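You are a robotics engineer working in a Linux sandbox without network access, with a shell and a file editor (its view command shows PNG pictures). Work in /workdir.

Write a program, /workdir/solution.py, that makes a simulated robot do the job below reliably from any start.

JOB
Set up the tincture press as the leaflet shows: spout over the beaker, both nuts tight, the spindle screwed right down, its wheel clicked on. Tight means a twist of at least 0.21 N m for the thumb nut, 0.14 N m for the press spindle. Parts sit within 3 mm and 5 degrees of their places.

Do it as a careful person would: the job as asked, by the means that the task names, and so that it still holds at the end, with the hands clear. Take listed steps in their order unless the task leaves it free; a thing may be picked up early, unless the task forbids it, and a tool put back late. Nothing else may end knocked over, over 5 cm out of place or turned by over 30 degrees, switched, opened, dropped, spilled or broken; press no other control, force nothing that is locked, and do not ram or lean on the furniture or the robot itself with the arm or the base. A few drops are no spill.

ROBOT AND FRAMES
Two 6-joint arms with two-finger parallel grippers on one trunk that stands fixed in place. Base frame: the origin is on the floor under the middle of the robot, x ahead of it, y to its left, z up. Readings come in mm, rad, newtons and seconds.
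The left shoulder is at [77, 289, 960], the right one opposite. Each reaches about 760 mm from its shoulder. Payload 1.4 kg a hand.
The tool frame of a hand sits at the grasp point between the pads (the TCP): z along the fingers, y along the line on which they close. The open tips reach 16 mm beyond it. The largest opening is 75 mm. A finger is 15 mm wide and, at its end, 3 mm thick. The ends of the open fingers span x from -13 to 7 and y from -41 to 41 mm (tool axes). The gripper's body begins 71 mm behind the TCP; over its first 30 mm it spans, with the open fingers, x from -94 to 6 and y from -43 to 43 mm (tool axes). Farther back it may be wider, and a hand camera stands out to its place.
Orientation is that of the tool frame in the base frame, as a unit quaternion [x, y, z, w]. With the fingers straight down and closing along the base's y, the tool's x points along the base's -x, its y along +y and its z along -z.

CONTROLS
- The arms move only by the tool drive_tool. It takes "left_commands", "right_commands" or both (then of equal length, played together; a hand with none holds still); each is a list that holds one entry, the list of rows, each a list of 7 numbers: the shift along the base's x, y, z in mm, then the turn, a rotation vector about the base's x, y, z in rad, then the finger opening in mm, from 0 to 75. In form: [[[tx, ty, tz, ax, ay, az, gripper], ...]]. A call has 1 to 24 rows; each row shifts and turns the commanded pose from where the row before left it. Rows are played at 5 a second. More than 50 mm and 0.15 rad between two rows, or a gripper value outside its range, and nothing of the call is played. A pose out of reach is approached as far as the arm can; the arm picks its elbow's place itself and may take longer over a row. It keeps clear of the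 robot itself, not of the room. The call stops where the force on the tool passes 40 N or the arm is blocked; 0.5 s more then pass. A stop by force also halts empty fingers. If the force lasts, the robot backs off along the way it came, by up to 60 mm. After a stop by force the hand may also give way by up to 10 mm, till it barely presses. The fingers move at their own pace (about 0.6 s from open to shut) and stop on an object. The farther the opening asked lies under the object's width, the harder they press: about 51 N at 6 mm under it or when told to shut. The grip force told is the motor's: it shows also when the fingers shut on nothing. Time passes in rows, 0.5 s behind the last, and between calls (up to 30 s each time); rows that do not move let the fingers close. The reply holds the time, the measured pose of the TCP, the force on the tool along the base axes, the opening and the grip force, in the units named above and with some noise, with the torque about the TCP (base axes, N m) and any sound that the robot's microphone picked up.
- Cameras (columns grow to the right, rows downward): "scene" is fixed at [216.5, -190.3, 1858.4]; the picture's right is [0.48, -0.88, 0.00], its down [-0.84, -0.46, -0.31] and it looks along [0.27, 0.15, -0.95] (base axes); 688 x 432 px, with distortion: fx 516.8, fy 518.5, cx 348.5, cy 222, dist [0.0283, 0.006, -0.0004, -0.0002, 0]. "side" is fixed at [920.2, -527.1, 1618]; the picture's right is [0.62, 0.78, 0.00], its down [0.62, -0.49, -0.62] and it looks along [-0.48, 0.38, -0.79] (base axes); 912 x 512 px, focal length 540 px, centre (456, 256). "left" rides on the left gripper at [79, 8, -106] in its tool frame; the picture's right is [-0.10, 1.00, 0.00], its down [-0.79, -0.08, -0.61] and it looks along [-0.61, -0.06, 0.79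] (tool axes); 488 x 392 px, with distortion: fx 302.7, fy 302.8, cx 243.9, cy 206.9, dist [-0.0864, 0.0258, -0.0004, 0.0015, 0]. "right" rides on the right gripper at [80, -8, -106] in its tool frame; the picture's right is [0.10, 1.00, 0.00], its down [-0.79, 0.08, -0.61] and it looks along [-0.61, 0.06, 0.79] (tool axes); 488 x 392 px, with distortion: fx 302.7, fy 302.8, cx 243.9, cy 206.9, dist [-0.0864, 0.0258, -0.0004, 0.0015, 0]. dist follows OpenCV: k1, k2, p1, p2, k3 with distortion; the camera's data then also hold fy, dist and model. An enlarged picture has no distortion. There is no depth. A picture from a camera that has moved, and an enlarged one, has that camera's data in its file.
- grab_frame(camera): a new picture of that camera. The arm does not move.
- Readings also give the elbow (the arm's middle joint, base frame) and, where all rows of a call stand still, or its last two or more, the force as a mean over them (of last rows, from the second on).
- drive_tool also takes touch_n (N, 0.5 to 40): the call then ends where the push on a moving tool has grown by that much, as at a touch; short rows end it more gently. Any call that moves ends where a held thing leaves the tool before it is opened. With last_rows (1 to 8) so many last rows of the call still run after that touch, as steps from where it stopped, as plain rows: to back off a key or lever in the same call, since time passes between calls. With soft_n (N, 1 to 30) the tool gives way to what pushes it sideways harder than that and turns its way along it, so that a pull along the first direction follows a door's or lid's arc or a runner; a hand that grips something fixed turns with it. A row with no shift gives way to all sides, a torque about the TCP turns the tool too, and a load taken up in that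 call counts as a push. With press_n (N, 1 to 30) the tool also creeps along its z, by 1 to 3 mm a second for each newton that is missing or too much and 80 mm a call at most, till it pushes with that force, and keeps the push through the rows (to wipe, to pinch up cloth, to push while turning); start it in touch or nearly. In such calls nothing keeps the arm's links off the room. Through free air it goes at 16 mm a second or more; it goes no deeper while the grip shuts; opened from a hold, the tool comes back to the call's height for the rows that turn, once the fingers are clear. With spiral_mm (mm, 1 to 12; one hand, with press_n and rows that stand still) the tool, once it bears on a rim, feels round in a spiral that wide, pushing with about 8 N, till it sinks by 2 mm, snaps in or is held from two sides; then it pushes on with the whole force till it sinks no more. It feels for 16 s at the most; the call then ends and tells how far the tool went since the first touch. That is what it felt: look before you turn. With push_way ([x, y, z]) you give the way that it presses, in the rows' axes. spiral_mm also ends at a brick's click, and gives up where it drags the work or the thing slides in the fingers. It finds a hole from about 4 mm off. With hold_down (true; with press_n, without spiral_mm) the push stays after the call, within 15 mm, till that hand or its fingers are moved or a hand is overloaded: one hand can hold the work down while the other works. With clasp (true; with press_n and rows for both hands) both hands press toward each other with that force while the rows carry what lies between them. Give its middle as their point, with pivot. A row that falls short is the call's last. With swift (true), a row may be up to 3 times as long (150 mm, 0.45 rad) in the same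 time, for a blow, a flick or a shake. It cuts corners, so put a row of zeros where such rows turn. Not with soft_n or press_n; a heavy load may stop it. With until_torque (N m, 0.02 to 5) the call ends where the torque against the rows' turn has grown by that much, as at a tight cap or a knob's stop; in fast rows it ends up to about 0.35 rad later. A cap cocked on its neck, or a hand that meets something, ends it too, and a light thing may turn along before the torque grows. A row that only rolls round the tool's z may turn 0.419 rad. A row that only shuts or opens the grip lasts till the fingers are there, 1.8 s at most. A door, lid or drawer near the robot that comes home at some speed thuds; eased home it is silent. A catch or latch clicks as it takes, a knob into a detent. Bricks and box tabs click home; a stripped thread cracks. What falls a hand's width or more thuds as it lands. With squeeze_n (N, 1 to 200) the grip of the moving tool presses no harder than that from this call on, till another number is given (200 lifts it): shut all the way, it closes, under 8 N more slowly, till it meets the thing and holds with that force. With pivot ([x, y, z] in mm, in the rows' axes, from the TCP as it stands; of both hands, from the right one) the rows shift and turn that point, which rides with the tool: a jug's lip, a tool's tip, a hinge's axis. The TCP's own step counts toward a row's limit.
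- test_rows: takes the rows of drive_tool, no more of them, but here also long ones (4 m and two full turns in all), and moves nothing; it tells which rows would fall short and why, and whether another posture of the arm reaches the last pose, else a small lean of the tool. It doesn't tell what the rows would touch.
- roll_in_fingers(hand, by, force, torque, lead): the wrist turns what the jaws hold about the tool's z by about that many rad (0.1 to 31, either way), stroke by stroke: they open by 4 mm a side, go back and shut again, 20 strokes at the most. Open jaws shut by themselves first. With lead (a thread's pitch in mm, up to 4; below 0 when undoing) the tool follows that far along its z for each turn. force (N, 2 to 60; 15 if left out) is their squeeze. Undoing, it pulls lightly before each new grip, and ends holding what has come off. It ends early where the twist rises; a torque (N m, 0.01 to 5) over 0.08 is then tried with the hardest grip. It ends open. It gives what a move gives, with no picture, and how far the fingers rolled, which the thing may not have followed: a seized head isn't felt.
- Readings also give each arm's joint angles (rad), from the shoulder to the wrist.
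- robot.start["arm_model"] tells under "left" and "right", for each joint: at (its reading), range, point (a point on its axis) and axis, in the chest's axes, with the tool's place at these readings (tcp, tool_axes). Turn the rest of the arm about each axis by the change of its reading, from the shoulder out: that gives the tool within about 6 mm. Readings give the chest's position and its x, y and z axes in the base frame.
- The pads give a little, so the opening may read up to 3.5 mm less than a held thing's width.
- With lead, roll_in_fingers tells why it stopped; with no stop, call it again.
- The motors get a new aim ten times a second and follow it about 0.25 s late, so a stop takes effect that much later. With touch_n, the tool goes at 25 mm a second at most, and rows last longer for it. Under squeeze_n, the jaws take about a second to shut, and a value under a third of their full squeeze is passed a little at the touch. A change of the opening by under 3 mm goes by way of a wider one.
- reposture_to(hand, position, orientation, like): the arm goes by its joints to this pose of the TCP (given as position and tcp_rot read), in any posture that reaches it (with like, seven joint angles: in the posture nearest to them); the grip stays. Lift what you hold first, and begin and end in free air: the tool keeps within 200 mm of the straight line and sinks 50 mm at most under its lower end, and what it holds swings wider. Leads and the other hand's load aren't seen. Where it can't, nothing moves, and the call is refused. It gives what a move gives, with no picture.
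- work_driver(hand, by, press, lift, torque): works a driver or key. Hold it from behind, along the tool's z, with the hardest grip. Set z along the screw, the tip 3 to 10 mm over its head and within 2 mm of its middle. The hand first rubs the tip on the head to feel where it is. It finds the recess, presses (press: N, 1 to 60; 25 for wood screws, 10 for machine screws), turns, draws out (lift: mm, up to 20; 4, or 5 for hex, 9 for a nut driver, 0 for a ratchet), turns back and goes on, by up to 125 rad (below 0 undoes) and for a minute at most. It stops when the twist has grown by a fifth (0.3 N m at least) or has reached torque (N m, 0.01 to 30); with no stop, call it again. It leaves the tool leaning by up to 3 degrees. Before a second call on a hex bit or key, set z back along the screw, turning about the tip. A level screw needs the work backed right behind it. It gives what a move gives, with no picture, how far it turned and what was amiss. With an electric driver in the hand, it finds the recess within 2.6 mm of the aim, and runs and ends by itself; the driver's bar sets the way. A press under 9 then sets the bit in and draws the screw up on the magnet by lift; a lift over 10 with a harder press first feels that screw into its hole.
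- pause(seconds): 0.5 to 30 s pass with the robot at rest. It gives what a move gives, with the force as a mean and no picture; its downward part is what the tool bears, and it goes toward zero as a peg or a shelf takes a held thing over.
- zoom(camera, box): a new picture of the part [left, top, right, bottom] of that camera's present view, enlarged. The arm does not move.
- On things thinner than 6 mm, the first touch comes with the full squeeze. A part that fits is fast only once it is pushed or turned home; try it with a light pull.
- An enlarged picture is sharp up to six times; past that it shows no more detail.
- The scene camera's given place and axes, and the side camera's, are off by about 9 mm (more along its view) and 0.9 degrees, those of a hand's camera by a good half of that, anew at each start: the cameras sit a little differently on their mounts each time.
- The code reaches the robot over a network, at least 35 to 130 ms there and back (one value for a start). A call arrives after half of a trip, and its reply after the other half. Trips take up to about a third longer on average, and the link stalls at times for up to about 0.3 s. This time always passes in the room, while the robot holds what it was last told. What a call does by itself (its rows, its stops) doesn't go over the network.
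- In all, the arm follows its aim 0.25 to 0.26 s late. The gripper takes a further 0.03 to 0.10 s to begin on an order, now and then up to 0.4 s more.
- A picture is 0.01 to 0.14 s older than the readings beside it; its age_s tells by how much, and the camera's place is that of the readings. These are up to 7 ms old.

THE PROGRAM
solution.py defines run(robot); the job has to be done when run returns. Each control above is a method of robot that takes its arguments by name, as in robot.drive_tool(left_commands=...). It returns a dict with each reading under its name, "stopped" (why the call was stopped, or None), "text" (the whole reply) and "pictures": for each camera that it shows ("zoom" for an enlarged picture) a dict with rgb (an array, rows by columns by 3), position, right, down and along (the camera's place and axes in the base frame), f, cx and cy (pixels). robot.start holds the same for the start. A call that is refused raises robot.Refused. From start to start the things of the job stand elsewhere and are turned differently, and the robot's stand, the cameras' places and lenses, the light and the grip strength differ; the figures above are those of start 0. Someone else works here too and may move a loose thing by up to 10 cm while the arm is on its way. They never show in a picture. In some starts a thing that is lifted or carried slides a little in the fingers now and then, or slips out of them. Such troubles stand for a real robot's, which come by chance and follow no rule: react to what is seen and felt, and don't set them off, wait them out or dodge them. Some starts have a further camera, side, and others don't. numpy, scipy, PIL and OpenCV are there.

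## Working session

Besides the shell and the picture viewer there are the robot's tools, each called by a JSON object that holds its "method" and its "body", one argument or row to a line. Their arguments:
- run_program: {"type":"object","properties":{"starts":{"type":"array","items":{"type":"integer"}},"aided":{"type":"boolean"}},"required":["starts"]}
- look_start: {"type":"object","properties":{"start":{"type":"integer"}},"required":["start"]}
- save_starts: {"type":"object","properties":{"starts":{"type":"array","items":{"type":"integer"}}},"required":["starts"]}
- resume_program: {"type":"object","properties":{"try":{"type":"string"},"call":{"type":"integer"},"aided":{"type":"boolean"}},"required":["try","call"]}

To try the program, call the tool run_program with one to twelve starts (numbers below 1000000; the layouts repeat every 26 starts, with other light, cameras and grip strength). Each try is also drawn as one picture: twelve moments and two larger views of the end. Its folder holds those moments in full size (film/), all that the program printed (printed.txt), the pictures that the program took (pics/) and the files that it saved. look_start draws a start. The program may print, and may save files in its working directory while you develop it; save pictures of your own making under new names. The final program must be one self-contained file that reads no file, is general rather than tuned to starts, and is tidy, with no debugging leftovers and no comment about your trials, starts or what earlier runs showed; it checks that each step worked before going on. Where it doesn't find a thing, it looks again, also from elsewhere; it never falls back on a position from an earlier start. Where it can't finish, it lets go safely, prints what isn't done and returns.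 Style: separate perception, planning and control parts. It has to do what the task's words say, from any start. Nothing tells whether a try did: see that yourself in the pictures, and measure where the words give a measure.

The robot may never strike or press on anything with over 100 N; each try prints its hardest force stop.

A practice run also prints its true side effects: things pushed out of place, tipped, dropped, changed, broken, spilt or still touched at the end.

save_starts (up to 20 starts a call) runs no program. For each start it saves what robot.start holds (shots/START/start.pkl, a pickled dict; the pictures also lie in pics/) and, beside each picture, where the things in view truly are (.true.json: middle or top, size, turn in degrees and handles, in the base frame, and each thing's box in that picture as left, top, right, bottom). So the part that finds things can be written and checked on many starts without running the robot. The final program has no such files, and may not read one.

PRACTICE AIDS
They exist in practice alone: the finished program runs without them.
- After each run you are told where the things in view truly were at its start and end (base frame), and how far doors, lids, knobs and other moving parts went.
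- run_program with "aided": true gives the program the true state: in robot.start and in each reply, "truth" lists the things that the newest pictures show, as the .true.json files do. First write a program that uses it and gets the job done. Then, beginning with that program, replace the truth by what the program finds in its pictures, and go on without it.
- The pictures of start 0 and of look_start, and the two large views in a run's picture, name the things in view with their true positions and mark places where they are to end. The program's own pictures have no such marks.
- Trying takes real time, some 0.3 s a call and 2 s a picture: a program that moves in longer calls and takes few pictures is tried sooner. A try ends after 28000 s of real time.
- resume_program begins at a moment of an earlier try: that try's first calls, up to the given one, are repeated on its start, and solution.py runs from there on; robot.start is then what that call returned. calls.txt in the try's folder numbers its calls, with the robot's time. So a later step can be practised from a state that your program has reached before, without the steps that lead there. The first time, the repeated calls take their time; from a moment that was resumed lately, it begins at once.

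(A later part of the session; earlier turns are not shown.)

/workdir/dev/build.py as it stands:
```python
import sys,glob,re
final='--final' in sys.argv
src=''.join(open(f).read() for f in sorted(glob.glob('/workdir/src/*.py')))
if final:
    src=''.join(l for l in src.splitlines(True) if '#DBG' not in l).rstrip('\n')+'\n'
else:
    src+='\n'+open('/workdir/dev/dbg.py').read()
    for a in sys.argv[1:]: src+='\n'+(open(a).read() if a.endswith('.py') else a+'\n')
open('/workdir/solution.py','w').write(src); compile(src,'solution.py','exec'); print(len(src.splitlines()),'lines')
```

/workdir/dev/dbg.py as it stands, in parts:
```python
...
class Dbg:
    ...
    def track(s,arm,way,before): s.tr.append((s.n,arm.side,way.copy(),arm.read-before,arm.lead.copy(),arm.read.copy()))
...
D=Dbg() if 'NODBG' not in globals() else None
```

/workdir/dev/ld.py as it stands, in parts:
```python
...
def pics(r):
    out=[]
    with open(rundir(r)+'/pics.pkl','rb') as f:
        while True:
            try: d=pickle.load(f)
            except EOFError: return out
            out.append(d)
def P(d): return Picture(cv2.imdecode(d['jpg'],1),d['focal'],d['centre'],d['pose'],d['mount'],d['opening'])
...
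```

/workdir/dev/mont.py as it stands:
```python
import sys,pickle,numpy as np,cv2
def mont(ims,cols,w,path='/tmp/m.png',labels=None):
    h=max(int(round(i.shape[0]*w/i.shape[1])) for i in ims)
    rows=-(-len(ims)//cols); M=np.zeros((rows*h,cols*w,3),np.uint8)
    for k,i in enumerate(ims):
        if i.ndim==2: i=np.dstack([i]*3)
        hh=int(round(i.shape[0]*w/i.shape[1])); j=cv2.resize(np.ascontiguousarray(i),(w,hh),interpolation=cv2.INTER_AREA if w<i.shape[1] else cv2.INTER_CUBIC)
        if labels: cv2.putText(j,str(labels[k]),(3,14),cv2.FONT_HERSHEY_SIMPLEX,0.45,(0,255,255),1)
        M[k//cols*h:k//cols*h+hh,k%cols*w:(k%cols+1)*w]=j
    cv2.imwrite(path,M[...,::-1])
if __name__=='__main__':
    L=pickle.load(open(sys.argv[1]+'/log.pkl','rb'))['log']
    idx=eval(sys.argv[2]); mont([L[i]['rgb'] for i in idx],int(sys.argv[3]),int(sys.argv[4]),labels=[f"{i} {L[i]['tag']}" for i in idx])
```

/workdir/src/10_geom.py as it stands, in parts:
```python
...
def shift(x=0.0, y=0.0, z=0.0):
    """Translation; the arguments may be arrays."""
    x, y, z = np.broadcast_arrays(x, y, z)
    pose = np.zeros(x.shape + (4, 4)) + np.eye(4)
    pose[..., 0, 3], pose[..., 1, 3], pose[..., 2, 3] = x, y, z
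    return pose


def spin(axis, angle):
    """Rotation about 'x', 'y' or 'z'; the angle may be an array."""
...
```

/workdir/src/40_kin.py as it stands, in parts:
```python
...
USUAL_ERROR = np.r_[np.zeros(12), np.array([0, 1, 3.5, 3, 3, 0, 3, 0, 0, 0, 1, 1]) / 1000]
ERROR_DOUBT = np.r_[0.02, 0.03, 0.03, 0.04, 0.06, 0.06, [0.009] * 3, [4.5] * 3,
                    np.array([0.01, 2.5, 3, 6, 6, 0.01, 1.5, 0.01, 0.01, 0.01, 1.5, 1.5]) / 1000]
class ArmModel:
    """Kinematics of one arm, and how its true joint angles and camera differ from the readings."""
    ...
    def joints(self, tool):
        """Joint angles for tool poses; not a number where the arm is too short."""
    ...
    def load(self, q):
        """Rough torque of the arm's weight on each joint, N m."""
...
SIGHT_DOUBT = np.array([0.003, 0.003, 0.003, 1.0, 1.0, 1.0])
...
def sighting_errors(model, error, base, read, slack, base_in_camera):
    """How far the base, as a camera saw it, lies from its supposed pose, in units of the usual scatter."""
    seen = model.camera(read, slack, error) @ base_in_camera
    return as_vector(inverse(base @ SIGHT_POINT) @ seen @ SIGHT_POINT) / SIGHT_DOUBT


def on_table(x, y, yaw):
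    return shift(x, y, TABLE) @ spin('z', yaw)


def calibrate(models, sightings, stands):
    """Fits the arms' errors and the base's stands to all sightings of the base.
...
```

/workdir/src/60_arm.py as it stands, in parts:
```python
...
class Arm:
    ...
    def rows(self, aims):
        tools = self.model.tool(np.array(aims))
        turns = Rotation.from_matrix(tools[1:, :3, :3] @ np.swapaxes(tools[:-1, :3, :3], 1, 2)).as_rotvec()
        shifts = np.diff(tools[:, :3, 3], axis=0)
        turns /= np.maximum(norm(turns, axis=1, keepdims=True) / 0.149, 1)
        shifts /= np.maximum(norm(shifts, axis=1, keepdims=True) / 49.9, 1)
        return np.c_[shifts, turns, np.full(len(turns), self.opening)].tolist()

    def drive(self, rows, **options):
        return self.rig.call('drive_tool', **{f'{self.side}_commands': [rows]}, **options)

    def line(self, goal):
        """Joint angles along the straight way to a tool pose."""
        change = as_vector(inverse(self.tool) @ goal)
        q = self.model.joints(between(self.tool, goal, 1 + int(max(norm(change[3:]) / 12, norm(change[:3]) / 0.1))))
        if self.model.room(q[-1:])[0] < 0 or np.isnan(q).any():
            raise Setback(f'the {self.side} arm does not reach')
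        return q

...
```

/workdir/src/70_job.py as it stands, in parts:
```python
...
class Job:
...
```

```bash
cd /workdir && cat runs/013_start1/log.txt; python3 dev/ld.py 013 "range(12,24)" 4 380
```

```text
[3 t8 r10] sight left 0.68 [ 18.5  -4.8 -10.7   6.7  -6.6  -2.2] #0
[5 t11 r14] sight left 0.70 [-1.9  1.3 -3.5  1.1  0.5  0.5] #1
[8 t20 r23] sight left 0.59 [-5.2 -2.  12.1 -4.7  8.5 -3.4] #2
[11 t30 r36] sight left 0.62 [-17.   17.3 -11.8   1.4 -10.1  -0.3] #3
[13 t34 r41] sight left 0.62 [-2.  16.4  1.8 -2.8 -1.7 -4.4] #4
[15 t37 r47] sight left 0.68 [-18.   11.3  13.    0.3  -4.   -4.7] #5
[18 t50 r60] sight left 0.66 [-1.2 10.8  3.5 -2.   3.4  3.4] #6
[22 t64 r71] sight right 0.62 [ 13.3  64.6  16.6 -11.9   4.3  12.9] #7
[24 t68 r76] sight right 0.64 [ 3.2  9.2  0.6 -3.   0.3  3.7] #8
[27 t79 r87] sight right 0.56 [ 3.9 -8.7 -7.   7.3  3.4  1.5] #9
[29 t82 r92] sight right 0.64 [-3.3  1.1  3.9 -2.2  0.1 -4.7] #10
[32 t93 r101] sight right 0.64 [ 5.   4.1  3.5 -2.4 -0.7 -2.8] #11
[34 t98 r108] sight right 0.69 [-12.7  -2.5   0.9   0.8  -6.2  -4.8] #12
[36 t101 r113] sight right 0.68 [ 0.7  3.2 -1.5 -0.2 -1.3 -1.5] #13
[36 t101 r114] cal {'left': [-7.6, 1.5, -16.2, 31.8, -18.8, -15.1, 3.2, -2.2, 0.3, -2.3, 4.4, 6.9, 0.0, 1.1, 1.3, 2.2, -3.1, 0.0, 3.1, 0.0, 0.0, -0.0, -0.0, -1.0], 'right': [0.5, 8.8, -19.9, 48.4, 53.2, -30.4, -9.1, -5.1, -6.2, 2.4, -7.0, -2.1, -0.0, -0.0, 2.6, 7.3, 0.5, 0.0, 2.2, -0.0, 0.0, -0.0, -0.1, 0.5]} [308.2  38.7 740. ] -83.86
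[36 t101 r114] CHECKPOINT cal 36
[37 t109 r119] take beaker left cost 1.01 tilt 0.00 open 62 back [ 0.  0. 45.]
[39 t114 r125] inspect beaker 0.81 shift [-6.5 -1.2 -1.9] at [353.5 196.8 746.1] lean 0.23 #14
[40 t116 r127] miss [-0.5 -0.8  2.6  1.1 -1.6 -0.6]
[42 t118 r128] miss [ -1.5 -14.7  -5.2  -5.3   0.4  -1.9]
[43 t120 r130] width 41.90 44
[45 t121 r132] load 0.51 [ 2.6 88.9  0.4  4.  -0.3  3.9] w 41.90 #15
[45 t121 r132] bring 2.89
[48 t132 r147] load 0.49 [-11.6   2.5   0.5   0.1  -0.4  -0.2] w 41.90 #16
[49 t132 r149] align 0.57 drift [ 2.6 -2.8  1.4] off [ 6.2  7.2  7.9 -0.1 -2.3 16. ] #17 #18
[51 t134 r151] load 0.51 [-1.1 -1.7  1.4  0.  -0.  -0. ] w 41.90 #19
[52 t134 r153] align 0.58 drift [ 1.8 -2.8  1.5] off [-6.7 -8.4 -4.9  2.3 -4.  13.4] #20 #21
[54 t135 r155] load 0.46 [-8.1  1.2  1.   0.2 -0.2 -0.3] w 41.90 #22
[55 t135 r157] align 0.52 drift [ 1.7 -1.9  1.1] off [23.  10.8  7.5 -3.1  2.7 15.3] #23 #24
[57 t137 r160] load 0.47 [ 2.2  0.6  0.6 -0.2  0.1  0.2] w 41.90 #25
[58 t137 r162] align 0.55 drift [ 1.1 -2.7  1.5] off [-13.4  -1.5  -0.5  -0.8  -2.1  14.9] #26 #27
[61 t140 r166] descent -2 [ 4.4  1.5 -3.6 -0.5  0.2  1.3] [-2.6  1.3  4.1]
[65 t143 r170] TRUE ([275.0, 38.0, 775.0], [754.0, 796.0], 'yaw', -172.0, 'tilt', 0) want [269.1  34.5 772.8]
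[65 t143 r170] CHECKPOINT beaker 65
[65 t143 r171] take strainer left cost 1.65 tilt 0.00 open 65 back [ 0.  0. 45.]
[65 t143 r173] Traceback (most recent call last):
  File "solution.py", line 1309, in run
    arm=job.fetch(part,seat); pose=job.bring(arm,seat); local=job.align(arm,pose,seat.hover)
  File "solution.py", line 1238, in fetch
    return self.take(direct[1], part, direct[2])
           ~~~~~~~~~^^^^^^^^^^^^^^^^^^^^^^^^^^^^
  File "solution.py", line 1144, in take
    self.travel(arm, arm.model.joints(shift(*pick.back) @ part.pose @ pick.tool), pick.opening)
    ~~~~~~~~~~~^^^^^^^^^^^^^^^^^^^^^^^^^^^^^^^^^^^^^^^^^^^^^^^^^^^^^^^^^^^^^^^^^^^^^^^^^^^^^^^^
  File "solution.py", line 1078, in travel
    path = plan_path(arm.model, arm.q, goal, lambda q: arm_clearance(arm.model, q, things, width, self.load), margin)
  File "solution.py", line 684, in plan_path
    raise Setback('no free way for the arm')
<run_path>.Setback: no free way for the arm
```

View /tmp/m.png

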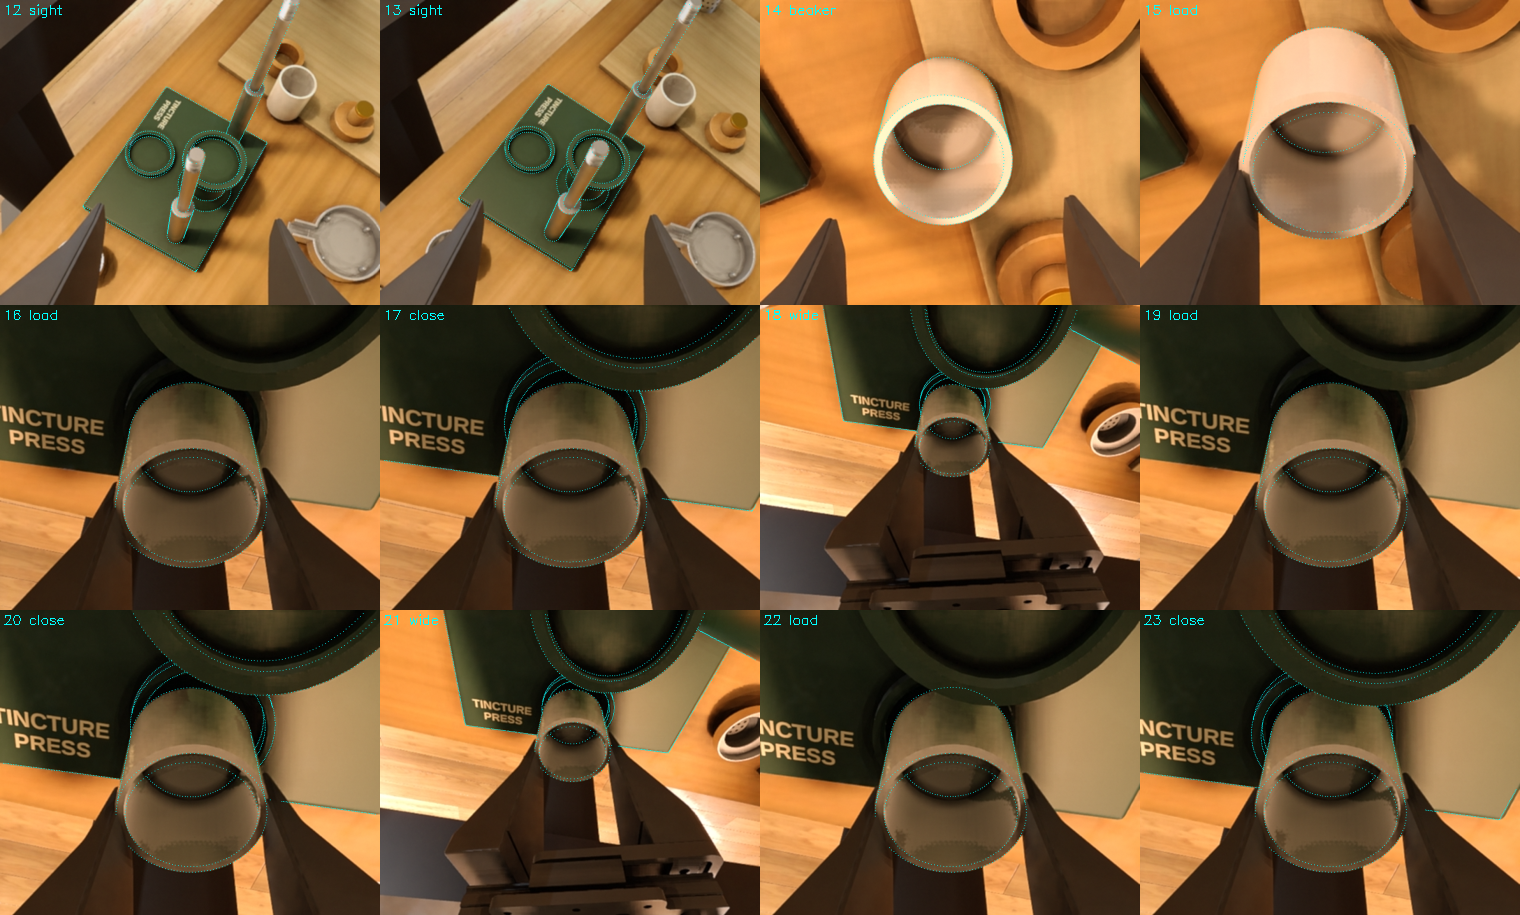

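```bash
cd /workdir && python3 - <<'EOF'
import pickle,numpy as np
np.set_printoptions(suppress=True,linewidth=200,precision=1)
for n,s,way,d,lead,read in pickle.load(open('runs/013_start1/track.pkl','rb')):
    if n>30: print(n,s[0],way.astype(int),'moved',d*1000,'lead',lead*1000)
EOF
sed -n 36,50p runs/013_start1/calls.txt | cut -c1-260
```

```text
31 r [ 1  1 -1  1  1  1] moved [  1.2  44.9 -78.4  58.   19.5 867. ] lead [ 3.2 15.  -4.8  6.3  0.2  7.3]
33 r [-1  1  1 -1 -1 -1] moved [-610.7  316.   134.3   27.9 -753.4 -733. ] lead [ -0.2  11.3  12.3 -10.5   0.2  -7.2]
35 r [-1 -1  1 -1 -1 -1] moved [-12.1 -20.7 103.  -80.1 -26.9 -91. ] lead [ -7.  -10.1   5.9  -4.2 -11.6 -13.3]
37 r [-1 -1  1  1  1 -1] moved [-2402.4  -859.9   118.     70.9   893.3  -958.1] lead [ -5.9 -15.6  16.5   1.4   4.2  -9. ]
38 l [ 1  1  1 -1  1  1] moved [2526.4  640.5  221.6 -584.8    1.4  127.9] lead [ 6.1 19.   0.1  5.2  8.4 10.1]
40 l [ 1  1  1 -1 -1  1] moved [  14.1   84.3   88.9 -157.7   -1.    14. ] lead [-1.1 17.5  2.7 -8.4 -7.6  3. ]
41 l [-1  1 -1  1 -1 -1] moved [-14.4   8.   -1.5   6.8  -4.3  -6.9] lead [-2.   9.5 -9.8  2.8 -3.3  0. ]
42 l [ 1 -1 -1 -1  1  1] moved [  6.6  -4.2 -14.3  -8.6   7.2   6.9] lead [  6.7 -12.3   4.5  -6.6   3.5   3. ]
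44 l [-1 -1 -1  1 -1 -1] moved [ -7.4 -64.2 -20.  119.8  -8.8  -7. ] lead [ -4.  -15.5 -15.1   6.2  -3.8   0.1]
46 l [ 1 -1  1  1 -1 -1] moved [  471.4  -395.9    29.8   366.8   -65.2 -1316. ] lead [ 14.7 -10.3  11.1   2.3   2.1  -2.3]
47 l [-1  1  1 -1 -1 -1] moved [ 204.1  325.6   72.2 -401.3  -18.7 -603.9] lead [-4.   8.1  7.3 -0.6 -4.2 -2.7]
50 l [ 1  1 -1  1 -1 -1] moved [  0.8  13.4  -9.5  17.9  -7.3 -12. ] lead [  5.1  16.1 -17.    3.5  -3.   -0.6]
53 l [ 1  1 -1 -1  1  1] moved [  2.1   5.1 -12.  -13.1  10.5   7. ] lead [ 4.9 11.3 -6.   1.1  0.5  4.6]
56 l [ 1  1 -1  1  1 -1] moved [  1.5  10.4 -17.3  37.1   0.3  -2. ] lead [ 8.1 14.2 -4.9  1.3  7.9 -4.4]
59 l [ 1 -1  1 -1 -1  1] moved [  6.9  -2.8   0.7 -20.   -5.9   5.2] lead [ -0.3 -16.8  16.5  -5.4  -6.    1.3]
61 l [-1  1  1 -1  1 -1] moved [-12.8  23.4  33.  -51.2   0.4  -8. ] lead [ -2.8  23.6   6.5 -14.9   7.5  -0.7]
62 l [0 0 0 0 0 0] moved [-1.  -2.  -1.2  3.  -1.5 -0.2] lead [ 1.   2.   1.2 -3.   1.5  0.2]
64 l [ 0 -1 -1  1  0  0] moved [ -1.9 -78.9 -51.4 136.7  -0.2  -3.9] lead [  1.9  -7.9 -10.6   1.    0.2   3.9]
36 101.5 s zoom
37 108.7 s drive_tool
38 113.6 s drive_tool
39 113.7 s zoom
40 116.3 s drive_tool
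41 117.1 s drive_tool
42 117.9 s drive_tool
43 119.8 s drive_tool
44 121.0 s drive_tool
45 121.1 s zoom
46 129.0 s drive_tool
47 132.4 s drive_tool
48 132.5 s zoom
49 132.7 s zoom
50 133.8 s drive_tool
```

```bash
cd /workdir && cat > dev/h2.py <<'EOF'
def run(robot):
    job=Job(robot); arm=job.arms['right']; m=arm.model; rng=np.random.default_rng(1); L=[]; t0=time.time()
    c=arm.read.copy()
    def go(target,n,hold=0):
        nonlocal c
        aims=[c+(target-c)*k/n for k in range(n+1)]+[target]*hold; r=arm.drive(arm.rows(aims)); c=target.copy(); L.append((n,hold,c.copy(),arm.read.copy(),r['t'],arm.force,arm.moment))
    home=np.array([-.3,.35,1.3,1.3,1.5,0.]); go(home,12)
    for k in range(3): go(home,1)
    for sgn,cnt in((1,8),(-1,16),(1,16),(-1,8)):
        for k in range(cnt): go(c+sgn*np.array([2,4,3,3,3,3])/1000,1)
    for k in range(50):
        go(home+rng.normal(size=6)*rng.choice([8,15,30])/1000,int(rng.choice([1,3])),int(rng.choice([0,0,3])))
    pickle.dump(L,open('fr.pkl','wb')); print(t0%1000,time.time()-t0,D.t)
EOF
python3 dev/build.py dev/hcommon.py dev/h2.py
```

```text
1313 lines
```

{"method": "run_program", "body": {
  "starts": [1,4],
  "aided": true
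}}

```text
start 1: the program ran to its end; ended at 103 s after 102 calls; force stops 0; side effects: none; picture: runs/014_start1/film.png
truly, at the start (base frame, mm): press base middle [314.0, 43.0, 834.0], turned -83.0 degrees; porcelain beaker middle [360.0, 198.0, 769.0], turned -25.0 degrees; little strainer middle [293.0, -99.0, 751.0], turned -165.0 degrees; drip pan middle [497.0, 83.0, 751.0], turned -68.0 degrees; punched basket middle [300.0, 411.0, 776.0], turned -38.0 degrees; herb pouch middle [661.0, 271.0, 762.0], turned 147.0 degrees; wooden ram middle [440.0, 228.0, 765.0], turned -147.0 degrees; spacer sleeve middle [525.0, -300.0, 777.0], turned 72.0 degrees; spacer sleeve middle [454.0, -437.0, 769.0], turned 147.0 degrees; cross bar middle [468.0, -112.0, 750.0], turned -2.0 degrees; thumb nut middle [266.0, -217.0, 756.0], turned -41.0 degrees; thumb nut middle [368.0, -283.0, 756.0], turned 99.0 degrees; press spindle middle [547.0, -416.0, 781.0], turned 165.0 degrees; hand wheel middle [257.0, -351.0, 760.0], turned -80.0 degrees; screw parts board middle [411.0, -290.0, 756.0], turned -91.0 degrees; basket parts board middle [421.0, 321.0, 752.0], turned -90.0 degrees
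truly, at the end (base frame, mm): press base middle [314.0, 43.0, 834.0], turned -83.0 degrees; porcelain beaker middle [360.0, 198.0, 769.0], turned -25.0 degrees; little strainer middle [293.0, -99.0, 751.0], turned -165.0 degrees; drip pan middle [497.0, 83.0, 751.0], turned -68.0 degrees; punched basket middle [300.0, 411.0, 776.0], turned -38.0 degrees; herb pouch middle [661.0, 271.0, 762.0], turned 147.0 degrees; wooden ram middle [440.0, 228.0, 765.0], turned -147.0 degrees; spacer sleeve middle [525.0, -300.0, 777.0], turned 72.0 degrees; spacer sleeve middle [454.0, -437.0, 769.0], turned 147.0 degrees; cross bar middle [468.0, -112.0, 750.0], turned -2.0 degrees; thumb nut middle [266.0, -217.0, 756.0], turned -41.0 degrees; thumb nut middle [368.0, -283.0, 756.0], turned 99.0 degrees; press spindle middle [547.0, -416.0, 781.0], turned 165.0 degrees; hand wheel middle [257.0, -351.0, 760.0], turned -80.0 degrees; screw parts board middle [411.0, -290.0, 756.0], turned -91.0 degrees; basket parts board middle [421.0, 321.0, 752.0], turned -90.0 degrees
192.83704590797424 84.21424865722656 102.8

start 4: the program ran to its end; ended at 107 s after 102 calls; force stops 0; side effects: none; picture: runs/014_start4/film.png
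truly, at the start (base frame, mm): press base middle [434.0, -84.0, 834.0], turned -62.0 degrees; porcelain beaker middle [541.0, 75.0, 761.0], turned 49.0 degrees; little strainer middle [416.0, 130.0, 751.0], turned -124.0 degrees; drip pan middle [632.0, 379.0, 759.0], turned -173.0 degrees; punched basket middle [484.0, 242.0, 776.0], turned 11.0 degrees; herb pouch middle [667.0, 264.0, 766.0], turned -71.0 degrees; wooden ram middle [390.0, 263.0, 765.0], turned 175.0 degrees; spacer sleeve middle [608.0, -31.0, 769.0], turned -121.0 degrees; spacer sleeve middle [660.0, -22.0, 769.0], turned -138.0 degrees; cross bar middle [637.0, -194.0, 756.0], turned 122.0 degrees; thumb nut middle [357.0, -259.0, 756.0], turned 3.0 degrees; thumb nut middle [470.0, -325.0, 756.0], turned -115.0 degrees; press spindle middle [525.0, -344.0, 781.0], turned 142.0 degrees; hand wheel middle [450.0, -493.0, 756.0], turned -152.0 degrees; basket parts board middle [489.0, 281.0, 752.0], turned -90.0 degrees; screw parts board middle [520.0, -352.0, 756.0], turned -87.0 degrees
truly, at the end (base frame, mm): press base middle [434.0, -84.0, 834.0], turned -62.0 degrees; porcelain beaker middle [541.0, 75.0, 761.0], turned 49.0 degrees; little strainer middle [416.0, 130.0, 751.0], turned -124.0 degrees; drip pan middle [632.0, 379.0, 759.0], turned -173.0 degrees; punched basket middle [484.0, 242.0, 776.0], turned 11.0 degrees; herb pouch middle [667.0, 264.0, 766.0], turned -71.0 degrees; wooden ram middle [390.0, 263.0, 765.0], turned 175.0 degrees; spacer sleeve middle [608.0, -31.0, 769.0], turned -121.0 degrees; spacer sleeve middle [660.0, -22.0, 769.0], turned -138.0 degrees; cross bar middle [637.0, -194.0, 756.0], turned 122.0 degrees; thumb nut middle [357.0, -259.0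, 756.0], turned 3.0 degrees; thumb nut middle [470.0, -325.0, 756.0], turned -115.0 degrees; press spindle middle [525.0, -344.0, 781.0], turned 142.0 degrees; hand wheel middle [450.0, -493.0, 756.0], turned -152.0 degrees; screw parts board middle [520.0, -352.0, 756.0], turned -87.0 degrees; basket parts board middle [489.0, 281.0, 752.0], turned -90.0 degrees
193.77469754219055 85.13245868682861 107.2
```

```bash
cd /workdir && cat > dev/plot.py <<'EOF'
import numpy as np,cv2
def plot(series,w=400,h=260,title='',dots=False,xl=None,yl=None):
    im=np.full((h,w,3),255,np.uint8); X=np.concatenate([s[0] for s in series]); Y=np.concatenate([s[1] for s in series])
    x0,x1=xl or (X.min(),X.max()); y0,y1=yl or (Y.min(),Y.max()); f=lambda x,y:(int(35+(x-x0)/(x1-x0+1e-9)*(w-45)),int(h-20-(y-y0)/(y1-y0+1e-9)*(h-40)))
    for v in np.linspace(y0,y1,5): cv2.line(im,f(x0,v),f(x1,v),(225,)*3); cv2.putText(im,'%.3g'%v,(0,f(x0,v)[1]),0,.33,(0,0,0))
    for v in np.linspace(x0,x1,5): cv2.line(im,f(v,y0),f(v,y1),(225,)*3); cv2.putText(im,'%.3g'%v,(f(v,y0)[0]-14,h-6),0,.33,(0,0,0))
    for s,c in zip(series,[(200,0,0),(0,0,220),(0,150,0),(200,120,0),(150,0,150),(0,150,150)]*3):
        p=[f(x,y) for x,y in zip(*s)]
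        for a in p: cv2.circle(im,a,2,c,-1)
        if not dots:
            for a,b in zip(p,p[1:]): cv2.line(im,a,b,c,1,cv2.LINE_AA)
    cv2.putText(im,title,(40,12),0,.42,(0,0,0)); return im
EOF
python3 - <<'EOF'
import pickle,numpy as np,sys
sys.path.insert(0,'/workdir/dev'); from plot import plot; from mont import mont
ims=[]
for j in range(6):
    S=[]
    for s in (1,4):
        L=pickle.load(open(f'/workdir/runs/014_start{s}/fr.pkl','rb')); c=np.array([l[2] for l in L]); r=np.array([l[3] for l in L]); h=c[0]
        S.append(((c[:52,j]-h[j])*1e3,(r[:52,j]-h[j])*1e3))
    ims.append(plot(S,title='J%d read vs cmd'%(j+1)))
for j in range(6):
    S=[]
    for s in (1,4):
        L=pickle.load(open(f'/workdir/runs/014_start{s}/fr.pkl','rb')); c=np.array([l[2] for l in L]); r=np.array([l[3] for l in L])
        S.append(((c[52:,j]-r[51:-1,j])*1e3,(c[52:,j]-r[52:,j])*1e3))
    ims.append(plot(S,title='J%d lead after vs lead before'%(j+1),dots=True))
mont(ims,3,400)
EOF
```

```text
(no output)
```

View /tmp/m.png

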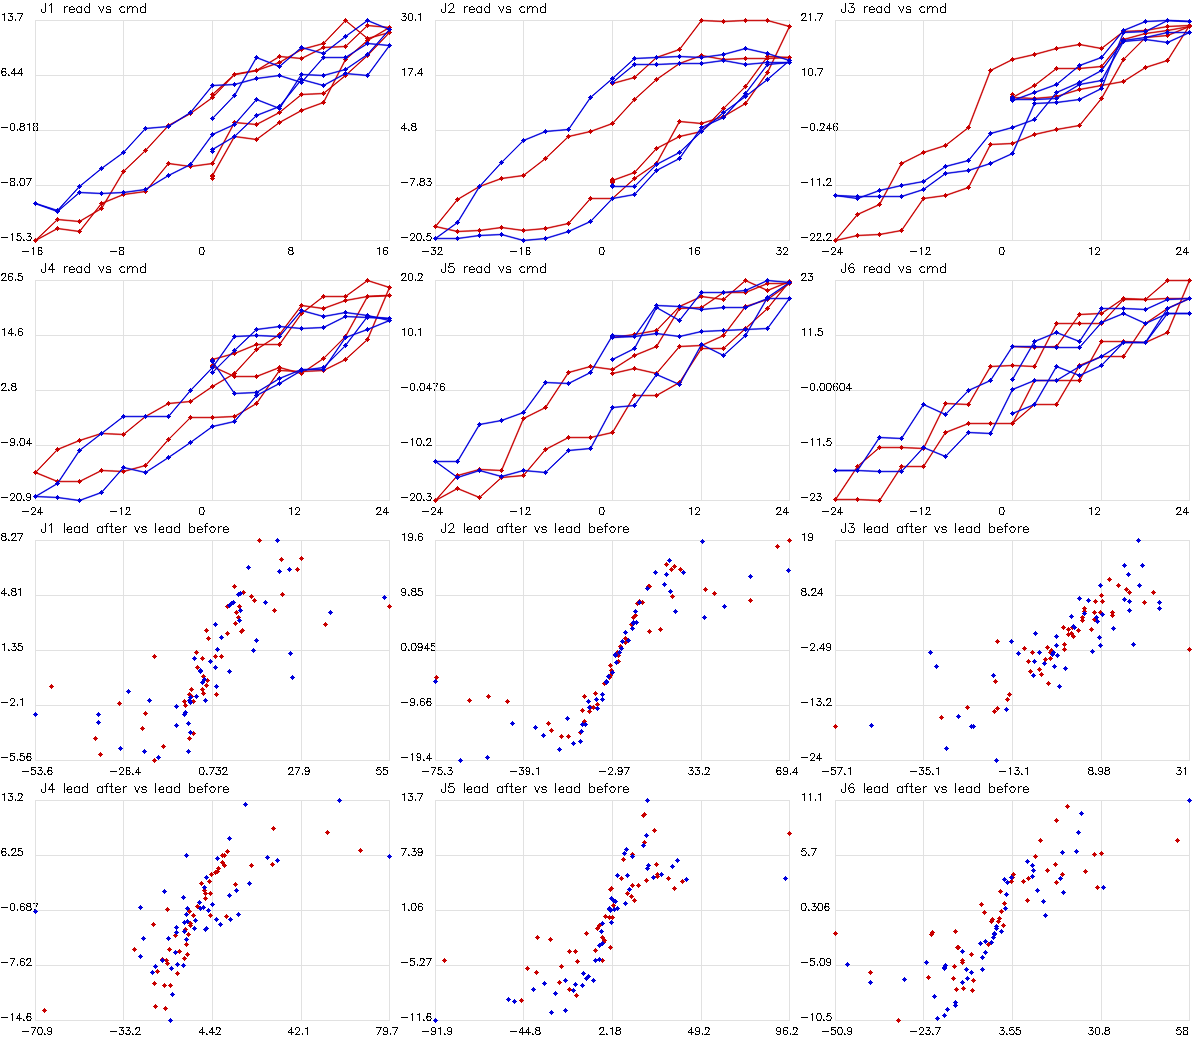

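```bash
cd /workdir && python3 - <<'EOF'
import pickle,numpy as np,sys
np.set_printoptions(suppress=True,linewidth=200,precision=1)
sys.path.insert(0,'/workdir/dev'); from plot import plot; from mont import mont
ims=[]
for j in range(6):
    S=[]
    for s in (1,4):
        L=pickle.load(open(f'/workdir/runs/014_start{s}/fr.pkl','rb')); c=np.array([l[2] for l in L]); r=np.array([l[3] for l in L])
        mv=np.r_[False,abs(np.diff(r[:,j]))>.002]; P=np.linspace(3,40,400); S.append((P,abs(np.exp(2j*np.pi*r[mv,j,None]*1e3/P).mean(0))))
    ims.append(plot(S,title='J%d periodogram'%(j+1),yl=(0,1)))
mont(ims,3,400)
L=pickle.load(open(f'/workdir/runs/014_start1/fr.pkl','rb'))
for a,b in list(zip(L,L[1:]))[:26]: print((b[3]-a[3])*1e3,(b[2]-b[3])*1e3,b[5],round(b[4]-a[4],1))
EOF
```

```text
[ 0.3 -0.6  0.5 -1.1 -0.1  0. ] [ 6.9  7.2 -6.8 -7.7 -2.9  7. ] [-5.4  0.8 -2.3] 0.8
[ 0.   0.3 -0.5  0.3  0.  -0. ] [ 6.9  6.9 -6.3 -8.1 -2.9  7. ] [-4.3  1.1 -3.2] 0.8
[ 0.1  0.1 -0.1 -0.2 -0.   0. ] [ 6.9  6.8 -6.2 -7.9 -2.9  7. ] [-4.2  0.6 -2.1] 0.8
[ 5.1  1.9 -0.1 -2.1  0.9  4. ] [ 3.7  8.9 -3.1 -2.8 -0.8  6. ] [-0.3 -0.8  1.2] 0.8
[-0.4  5.6  0.3 -0.1 -0.8 -0.1] [ 6.1  7.3 -0.4  0.3  3.   9. ] [ 2.5 -1.2  2.1] 0.8
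[2.3 2.6 1.4 1.9 4.9 8. ] [5.8 8.7 1.2 1.4 1.1 4. ] [-6.1  1.8 -3.2] 0.8
[ 1.6  1.1  0.9 -1.2  0.2  2. ] [ 6.2 11.6  3.3  5.6  3.9  5. ] [-1.5 -0.8  1.4] 0.8
[1.1 5.4 0.8 3.2 2.  0. ] [ 7.1 10.2  5.5  5.3  4.9  8. ] [ 3.  -2.3  3.4] 0.8
[5.6 5.1 2.8 4.7 5.2 6.9] [3.6 9.1 5.7 3.6 2.7 4.1] [-5.5  1.2 -2.1] 0.8
[2.5 6.7 1.4 8.6 1.3 3.2] [ 3.1  6.4  7.3 -2.   4.5  3.9] [ 1.2 -1.2  1.7] 0.8
[ 1.8 -0.2  6.9  0.1  3.1  2. ] [ 3.3 10.6  3.4  0.9  4.3  4.9] [-4.7  0.6 -1.2] 0.9
[ 0.2 -0.1 -0.2 -0.1 -0.1  0. ] [ 1.1  6.7  0.6 -2.   1.5  1.9] [-1.7 -0.1 -0.2] 0.8
[-2.7  0.  -0.9 -0.9 -1.6 -0.1] [ 1.8  2.7 -1.5 -4.1  0.1 -1. ] [ 3.  -1.1  1.9] 1.0
[-0.2 -0.3 -0.1 -1.8  0.1 -0. ] [-0.1 -1.  -4.5 -5.3 -3.  -4. ] [ 0.   0.1 -1. ] 0.8
[-1.5  0.9 -3.5  0.8 -2.8 -5.1] [-0.6 -5.9 -4.  -9.  -3.2 -2. ] [-2.1  1.  -2.4] 0.8
[ 0.3 -1.8  0.9 -6.3 -0.1  0. ] [-2.9 -8.1 -7.8 -5.8 -6.1 -5. ] [ 0.4 -0.3 -1.7] 0.8
[-2.  -3.8 -0.9 -3.3 -7.1  0. ] [-3.  -8.3 -9.9 -5.5 -2.  -8. ] [ 2.5 -1.4  0.4] 0.8
[-0.5 -4.6 -1.1 -5.2 -1.7 -9.1] [ -4.5  -7.7 -11.8  -3.3  -3.3  -1.9] [ 2.  -0.4  0. ] 0.8
[-3.  -5.3 -1.  -2.8 -2.5  0.1] [ -3.5  -6.4 -13.8  -3.5  -3.8  -5.1] [ 2.1  0.9 -0.5] 0.8
[-2.1 -2.  -2.2 -3.2  0.5 -0.1] [ -3.4  -8.4 -14.6  -3.3  -7.3  -7.9] [-0.2  0.2 -1.1] 0.8
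[ -1.6  -1.1 -11.4  -0.3  -1.2  -8. ] [ -3.7 -11.3  -6.2  -6.   -9.1  -3. ] [-4.8  2.1 -5.3] 0.8
[-3.2 -5.1 -3.6 -2.8 -6.4  0.1] [ -2.5 -10.2  -5.6  -6.2  -5.7  -6.1] [-3.2  1.6 -2.2] 0.8
[-2.9 -3.9 -1.3 -4.1 -2.1 -9.2] [ -1.6 -10.3  -7.4  -5.1  -6.6   0.2] [ 1.4  1.  -0.6] 0.8
[-4.8 -0.8 -2.3  0.3 -9.6  0.1] [  1.2 -13.6  -8.1  -8.4  -0.1  -3. ] [-2.3  1.5 -3.2] 0.8
[-1.7 -1.7 -8.3 -1.6  0.3 -0.1] [  0.9 -15.9  -2.8  -9.9  -3.4  -5.9] [-1.1  0.2 -1. ] 0.8
[ 0.3 -3.1 -2.  -1.9 -1.1 -4. ] [ -1.4 -16.9  -3.8 -10.9  -5.3  -4.9] [-1.9  1.2 -3.7] 0.7
```

View /tmp/m.png

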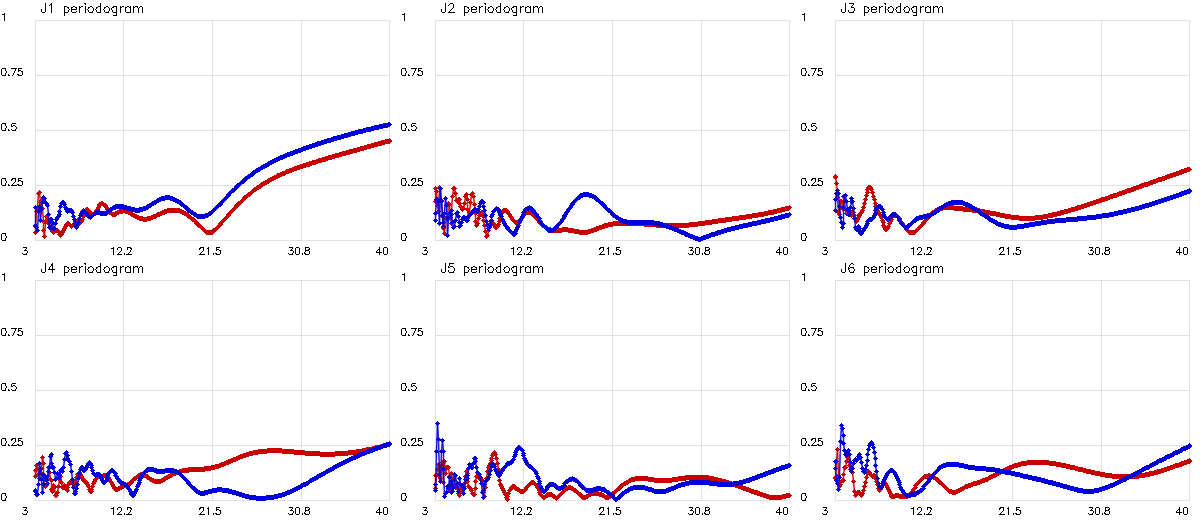

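```bash
cd /workdir
python3 - <<'EOF'
exec(open('/workdir/dev/ld.py').read().split("if __name__")[0])
st=pickle.load(open('/workdir/runs/013_start1/ck_36.pkl','rb'))
M={s:ArmModel(s,shift(z=960)) for s in('left','right')}
for s in M: M[s].error,M[s].given_mount=st['arms'][s][:2]; print(M[s].given_mount[:3,3])
S=st['sightings']; base=on_table(*calibrate(M,S,st['stands'])[-1])
for s in S: print(s[0],sighting_errors(M[s[0]],M[s[0]].error,base,*s[2:])*SIGHT_DOUBT*[1e3,1e3,1e3,1,1,1])
B=on_table(314,43,np.radians(-83))
for side in M:
    cols=[np.array(c) for c in zip(*[s[2:] for s in S if s[0]==side])]
    r=least_squares(lambda x:np.r_[x,sighting_errors(M[side],USUAL_ERROR+x*ERROR_DOUBT,B,*cols).ravel()],np.zeros(24)); print(side,r.cost,(USUAL_ERROR+r.x*ERROR_DOUBT)*np.r_[[1e3]*9,1,1,1,[1e3]*12]); print(r.fun[24:].reshape(-1,6)*[3,3,3,1,1,1])
    r=least_squares(lambda x:np.r_[x[:24],sighting_errors(M[side],USUAL_ERROR+x[:24]*ERROR_DOUBT,B@shift(x[24],x[25],x[26])@spin('z',x[27]/1e3),*cols).ravel()],np.zeros(28)); print('free',r.cost,r.x[24:],np.sqrt(np.diag(np.linalg.inv(r.jac.T@r.jac)))*np.r_[ERROR_DOUBT*np.r_[[1e3]*9,1,1,1,[1e3]*12],1,1,1,1])
EOF
```

```text
[  80.66    8.26 -106.47]
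[  79.35   -7.82 -105.98]
left [-0.95 -9.82 -5.34  0.66  0.28  0.61]
left [-4.07 -8.54 -8.34  0.    0.39  0.63]
left [-2.21 -9.18  1.73 -1.43 -0.91 -2.44]
left [-2.7  -2.93 -0.86  0.34 -3.18  0.11]
left [-4.21 11.6   1.18 -1.38 -0.03 -2.12]
left [-1.42  4.05  2.96  0.41  0.27 -0.89]
left [-2.39  0.88 -1.14 -0.96  2.    2.3 ]
right [-4.18 -0.1   1.38  0.28  0.26 -1.25]
right [ 0.37  1.38  0.34 -0.45  1.17  0.35]
right [-2.33  0.54 -0.78  3.29 -0.13  1.62]
right [-1.8   6.91  2.29  0.91  0.44  0.98]
right [ 1.68  3.87  2.95 -0.34  0.16  0.2 ]
right [-1.34  1.98 -1.    0.08 -1.7  -1.55]
right [ 0.67  2.59 -1.19 -0.06 -0.79 -0.85]
left 53.28072844200691 [-26.02   9.99 -20.43  35.9  -17.73 -17.91   4.03  -1.99   0.96  -2.88   4.57   7.56   0.     0.55   0.47   1.12  -6.09  -0.     2.88   0.     0.    -0.    -0.61  -1.65]
[[-1.22 -7.28 -4.49  0.76  0.71  0.52]
 [-4.29 -6.39 -7.57 -0.04  0.83  0.52]
 [-1.27 -8.42  1.89 -1.69 -1.72 -2.61]
 [-3.57 -4.27  0.81  0.46 -2.95  0.11]
 [-5.34  8.25  2.99 -1.62  0.05 -1.34]
 [-4.05  5.4   4.52 -0.04  0.05 -0.09]
 [-1.61  4.91 -0.13 -1.    1.12  2.28]]
free 46.76001055680894 [  3.16  -9.5    0.85 -26.94] [20.    4.46  7.91  7.75  1.3   9.02  1.47  5.38  6.93  1.15  0.82  1.1   0.01  0.48  1.43  3.02  4.83  0.01  0.86  0.01  0.01  0.01  1.05  0.95  4.31  5.84  2.09 20.14]
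right 56.00912317905628 [  1.79  51.79 -45.34  62.15  53.62 -42.35  -8.89  -7.24  -9.85   5.06  -8.22  -0.71  -0.    -2.77   0.02  -0.83  -6.88   0.     2.04  -0.     0.    -0.     0.89   1.66]
[[-8.85 -4.73 -1.04  1.82  0.11  1.81]
 [ 0.07 -3.68 -1.7  -0.36  2.42 -0.28]
 [ 0.97 -1.87 -3.09  1.59 -1.42  1.48]
 [ 3.09  8.01 -0.31  0.74 -0.82 -0.01]
 [ 0.31  3.01  4.51 -2.49 -1.42 -0.61]
 [ 2.99  5.3  -4.72  0.47 -2.99 -1.82]
 [ 4.55  5.48 -5.17  0.27 -1.95 -1.15]]
free 20.635528482899428 [  5.31  -7.43  -0.88 -11.17] [20.    6.7   7.79  5.5   1.62  9.14  1.32  5.42  6.89  1.3   0.82  1.23  0.01  0.57  1.35  3.14  5.48  0.01  0.81  0.01  0.01  0.01  0.85  1.04  5.81  6.18  1.98 20.23]
```

```bash
cd /workdir && python3 - <<'EOF'
exec(open('/workdir/dev/ld.py').read().split("if __name__")[0])
ims=[]
for s in (2,9,13):
    L=pickle.load(open(f'/workdir/runs/012_start{s}/log.pkl','rb'))['log']
    for l in (L[1],L[3]): ims.append(((l['rgb']/255.)**.6*255).astype(np.uint8))
L=pics('013'); ims+= [((P(L[i]).rgb/255.)**.6*255).astype(np.uint8) for i in (0,18)]
mont(ims,4,400)
EOF
```

```text
(no output)
```

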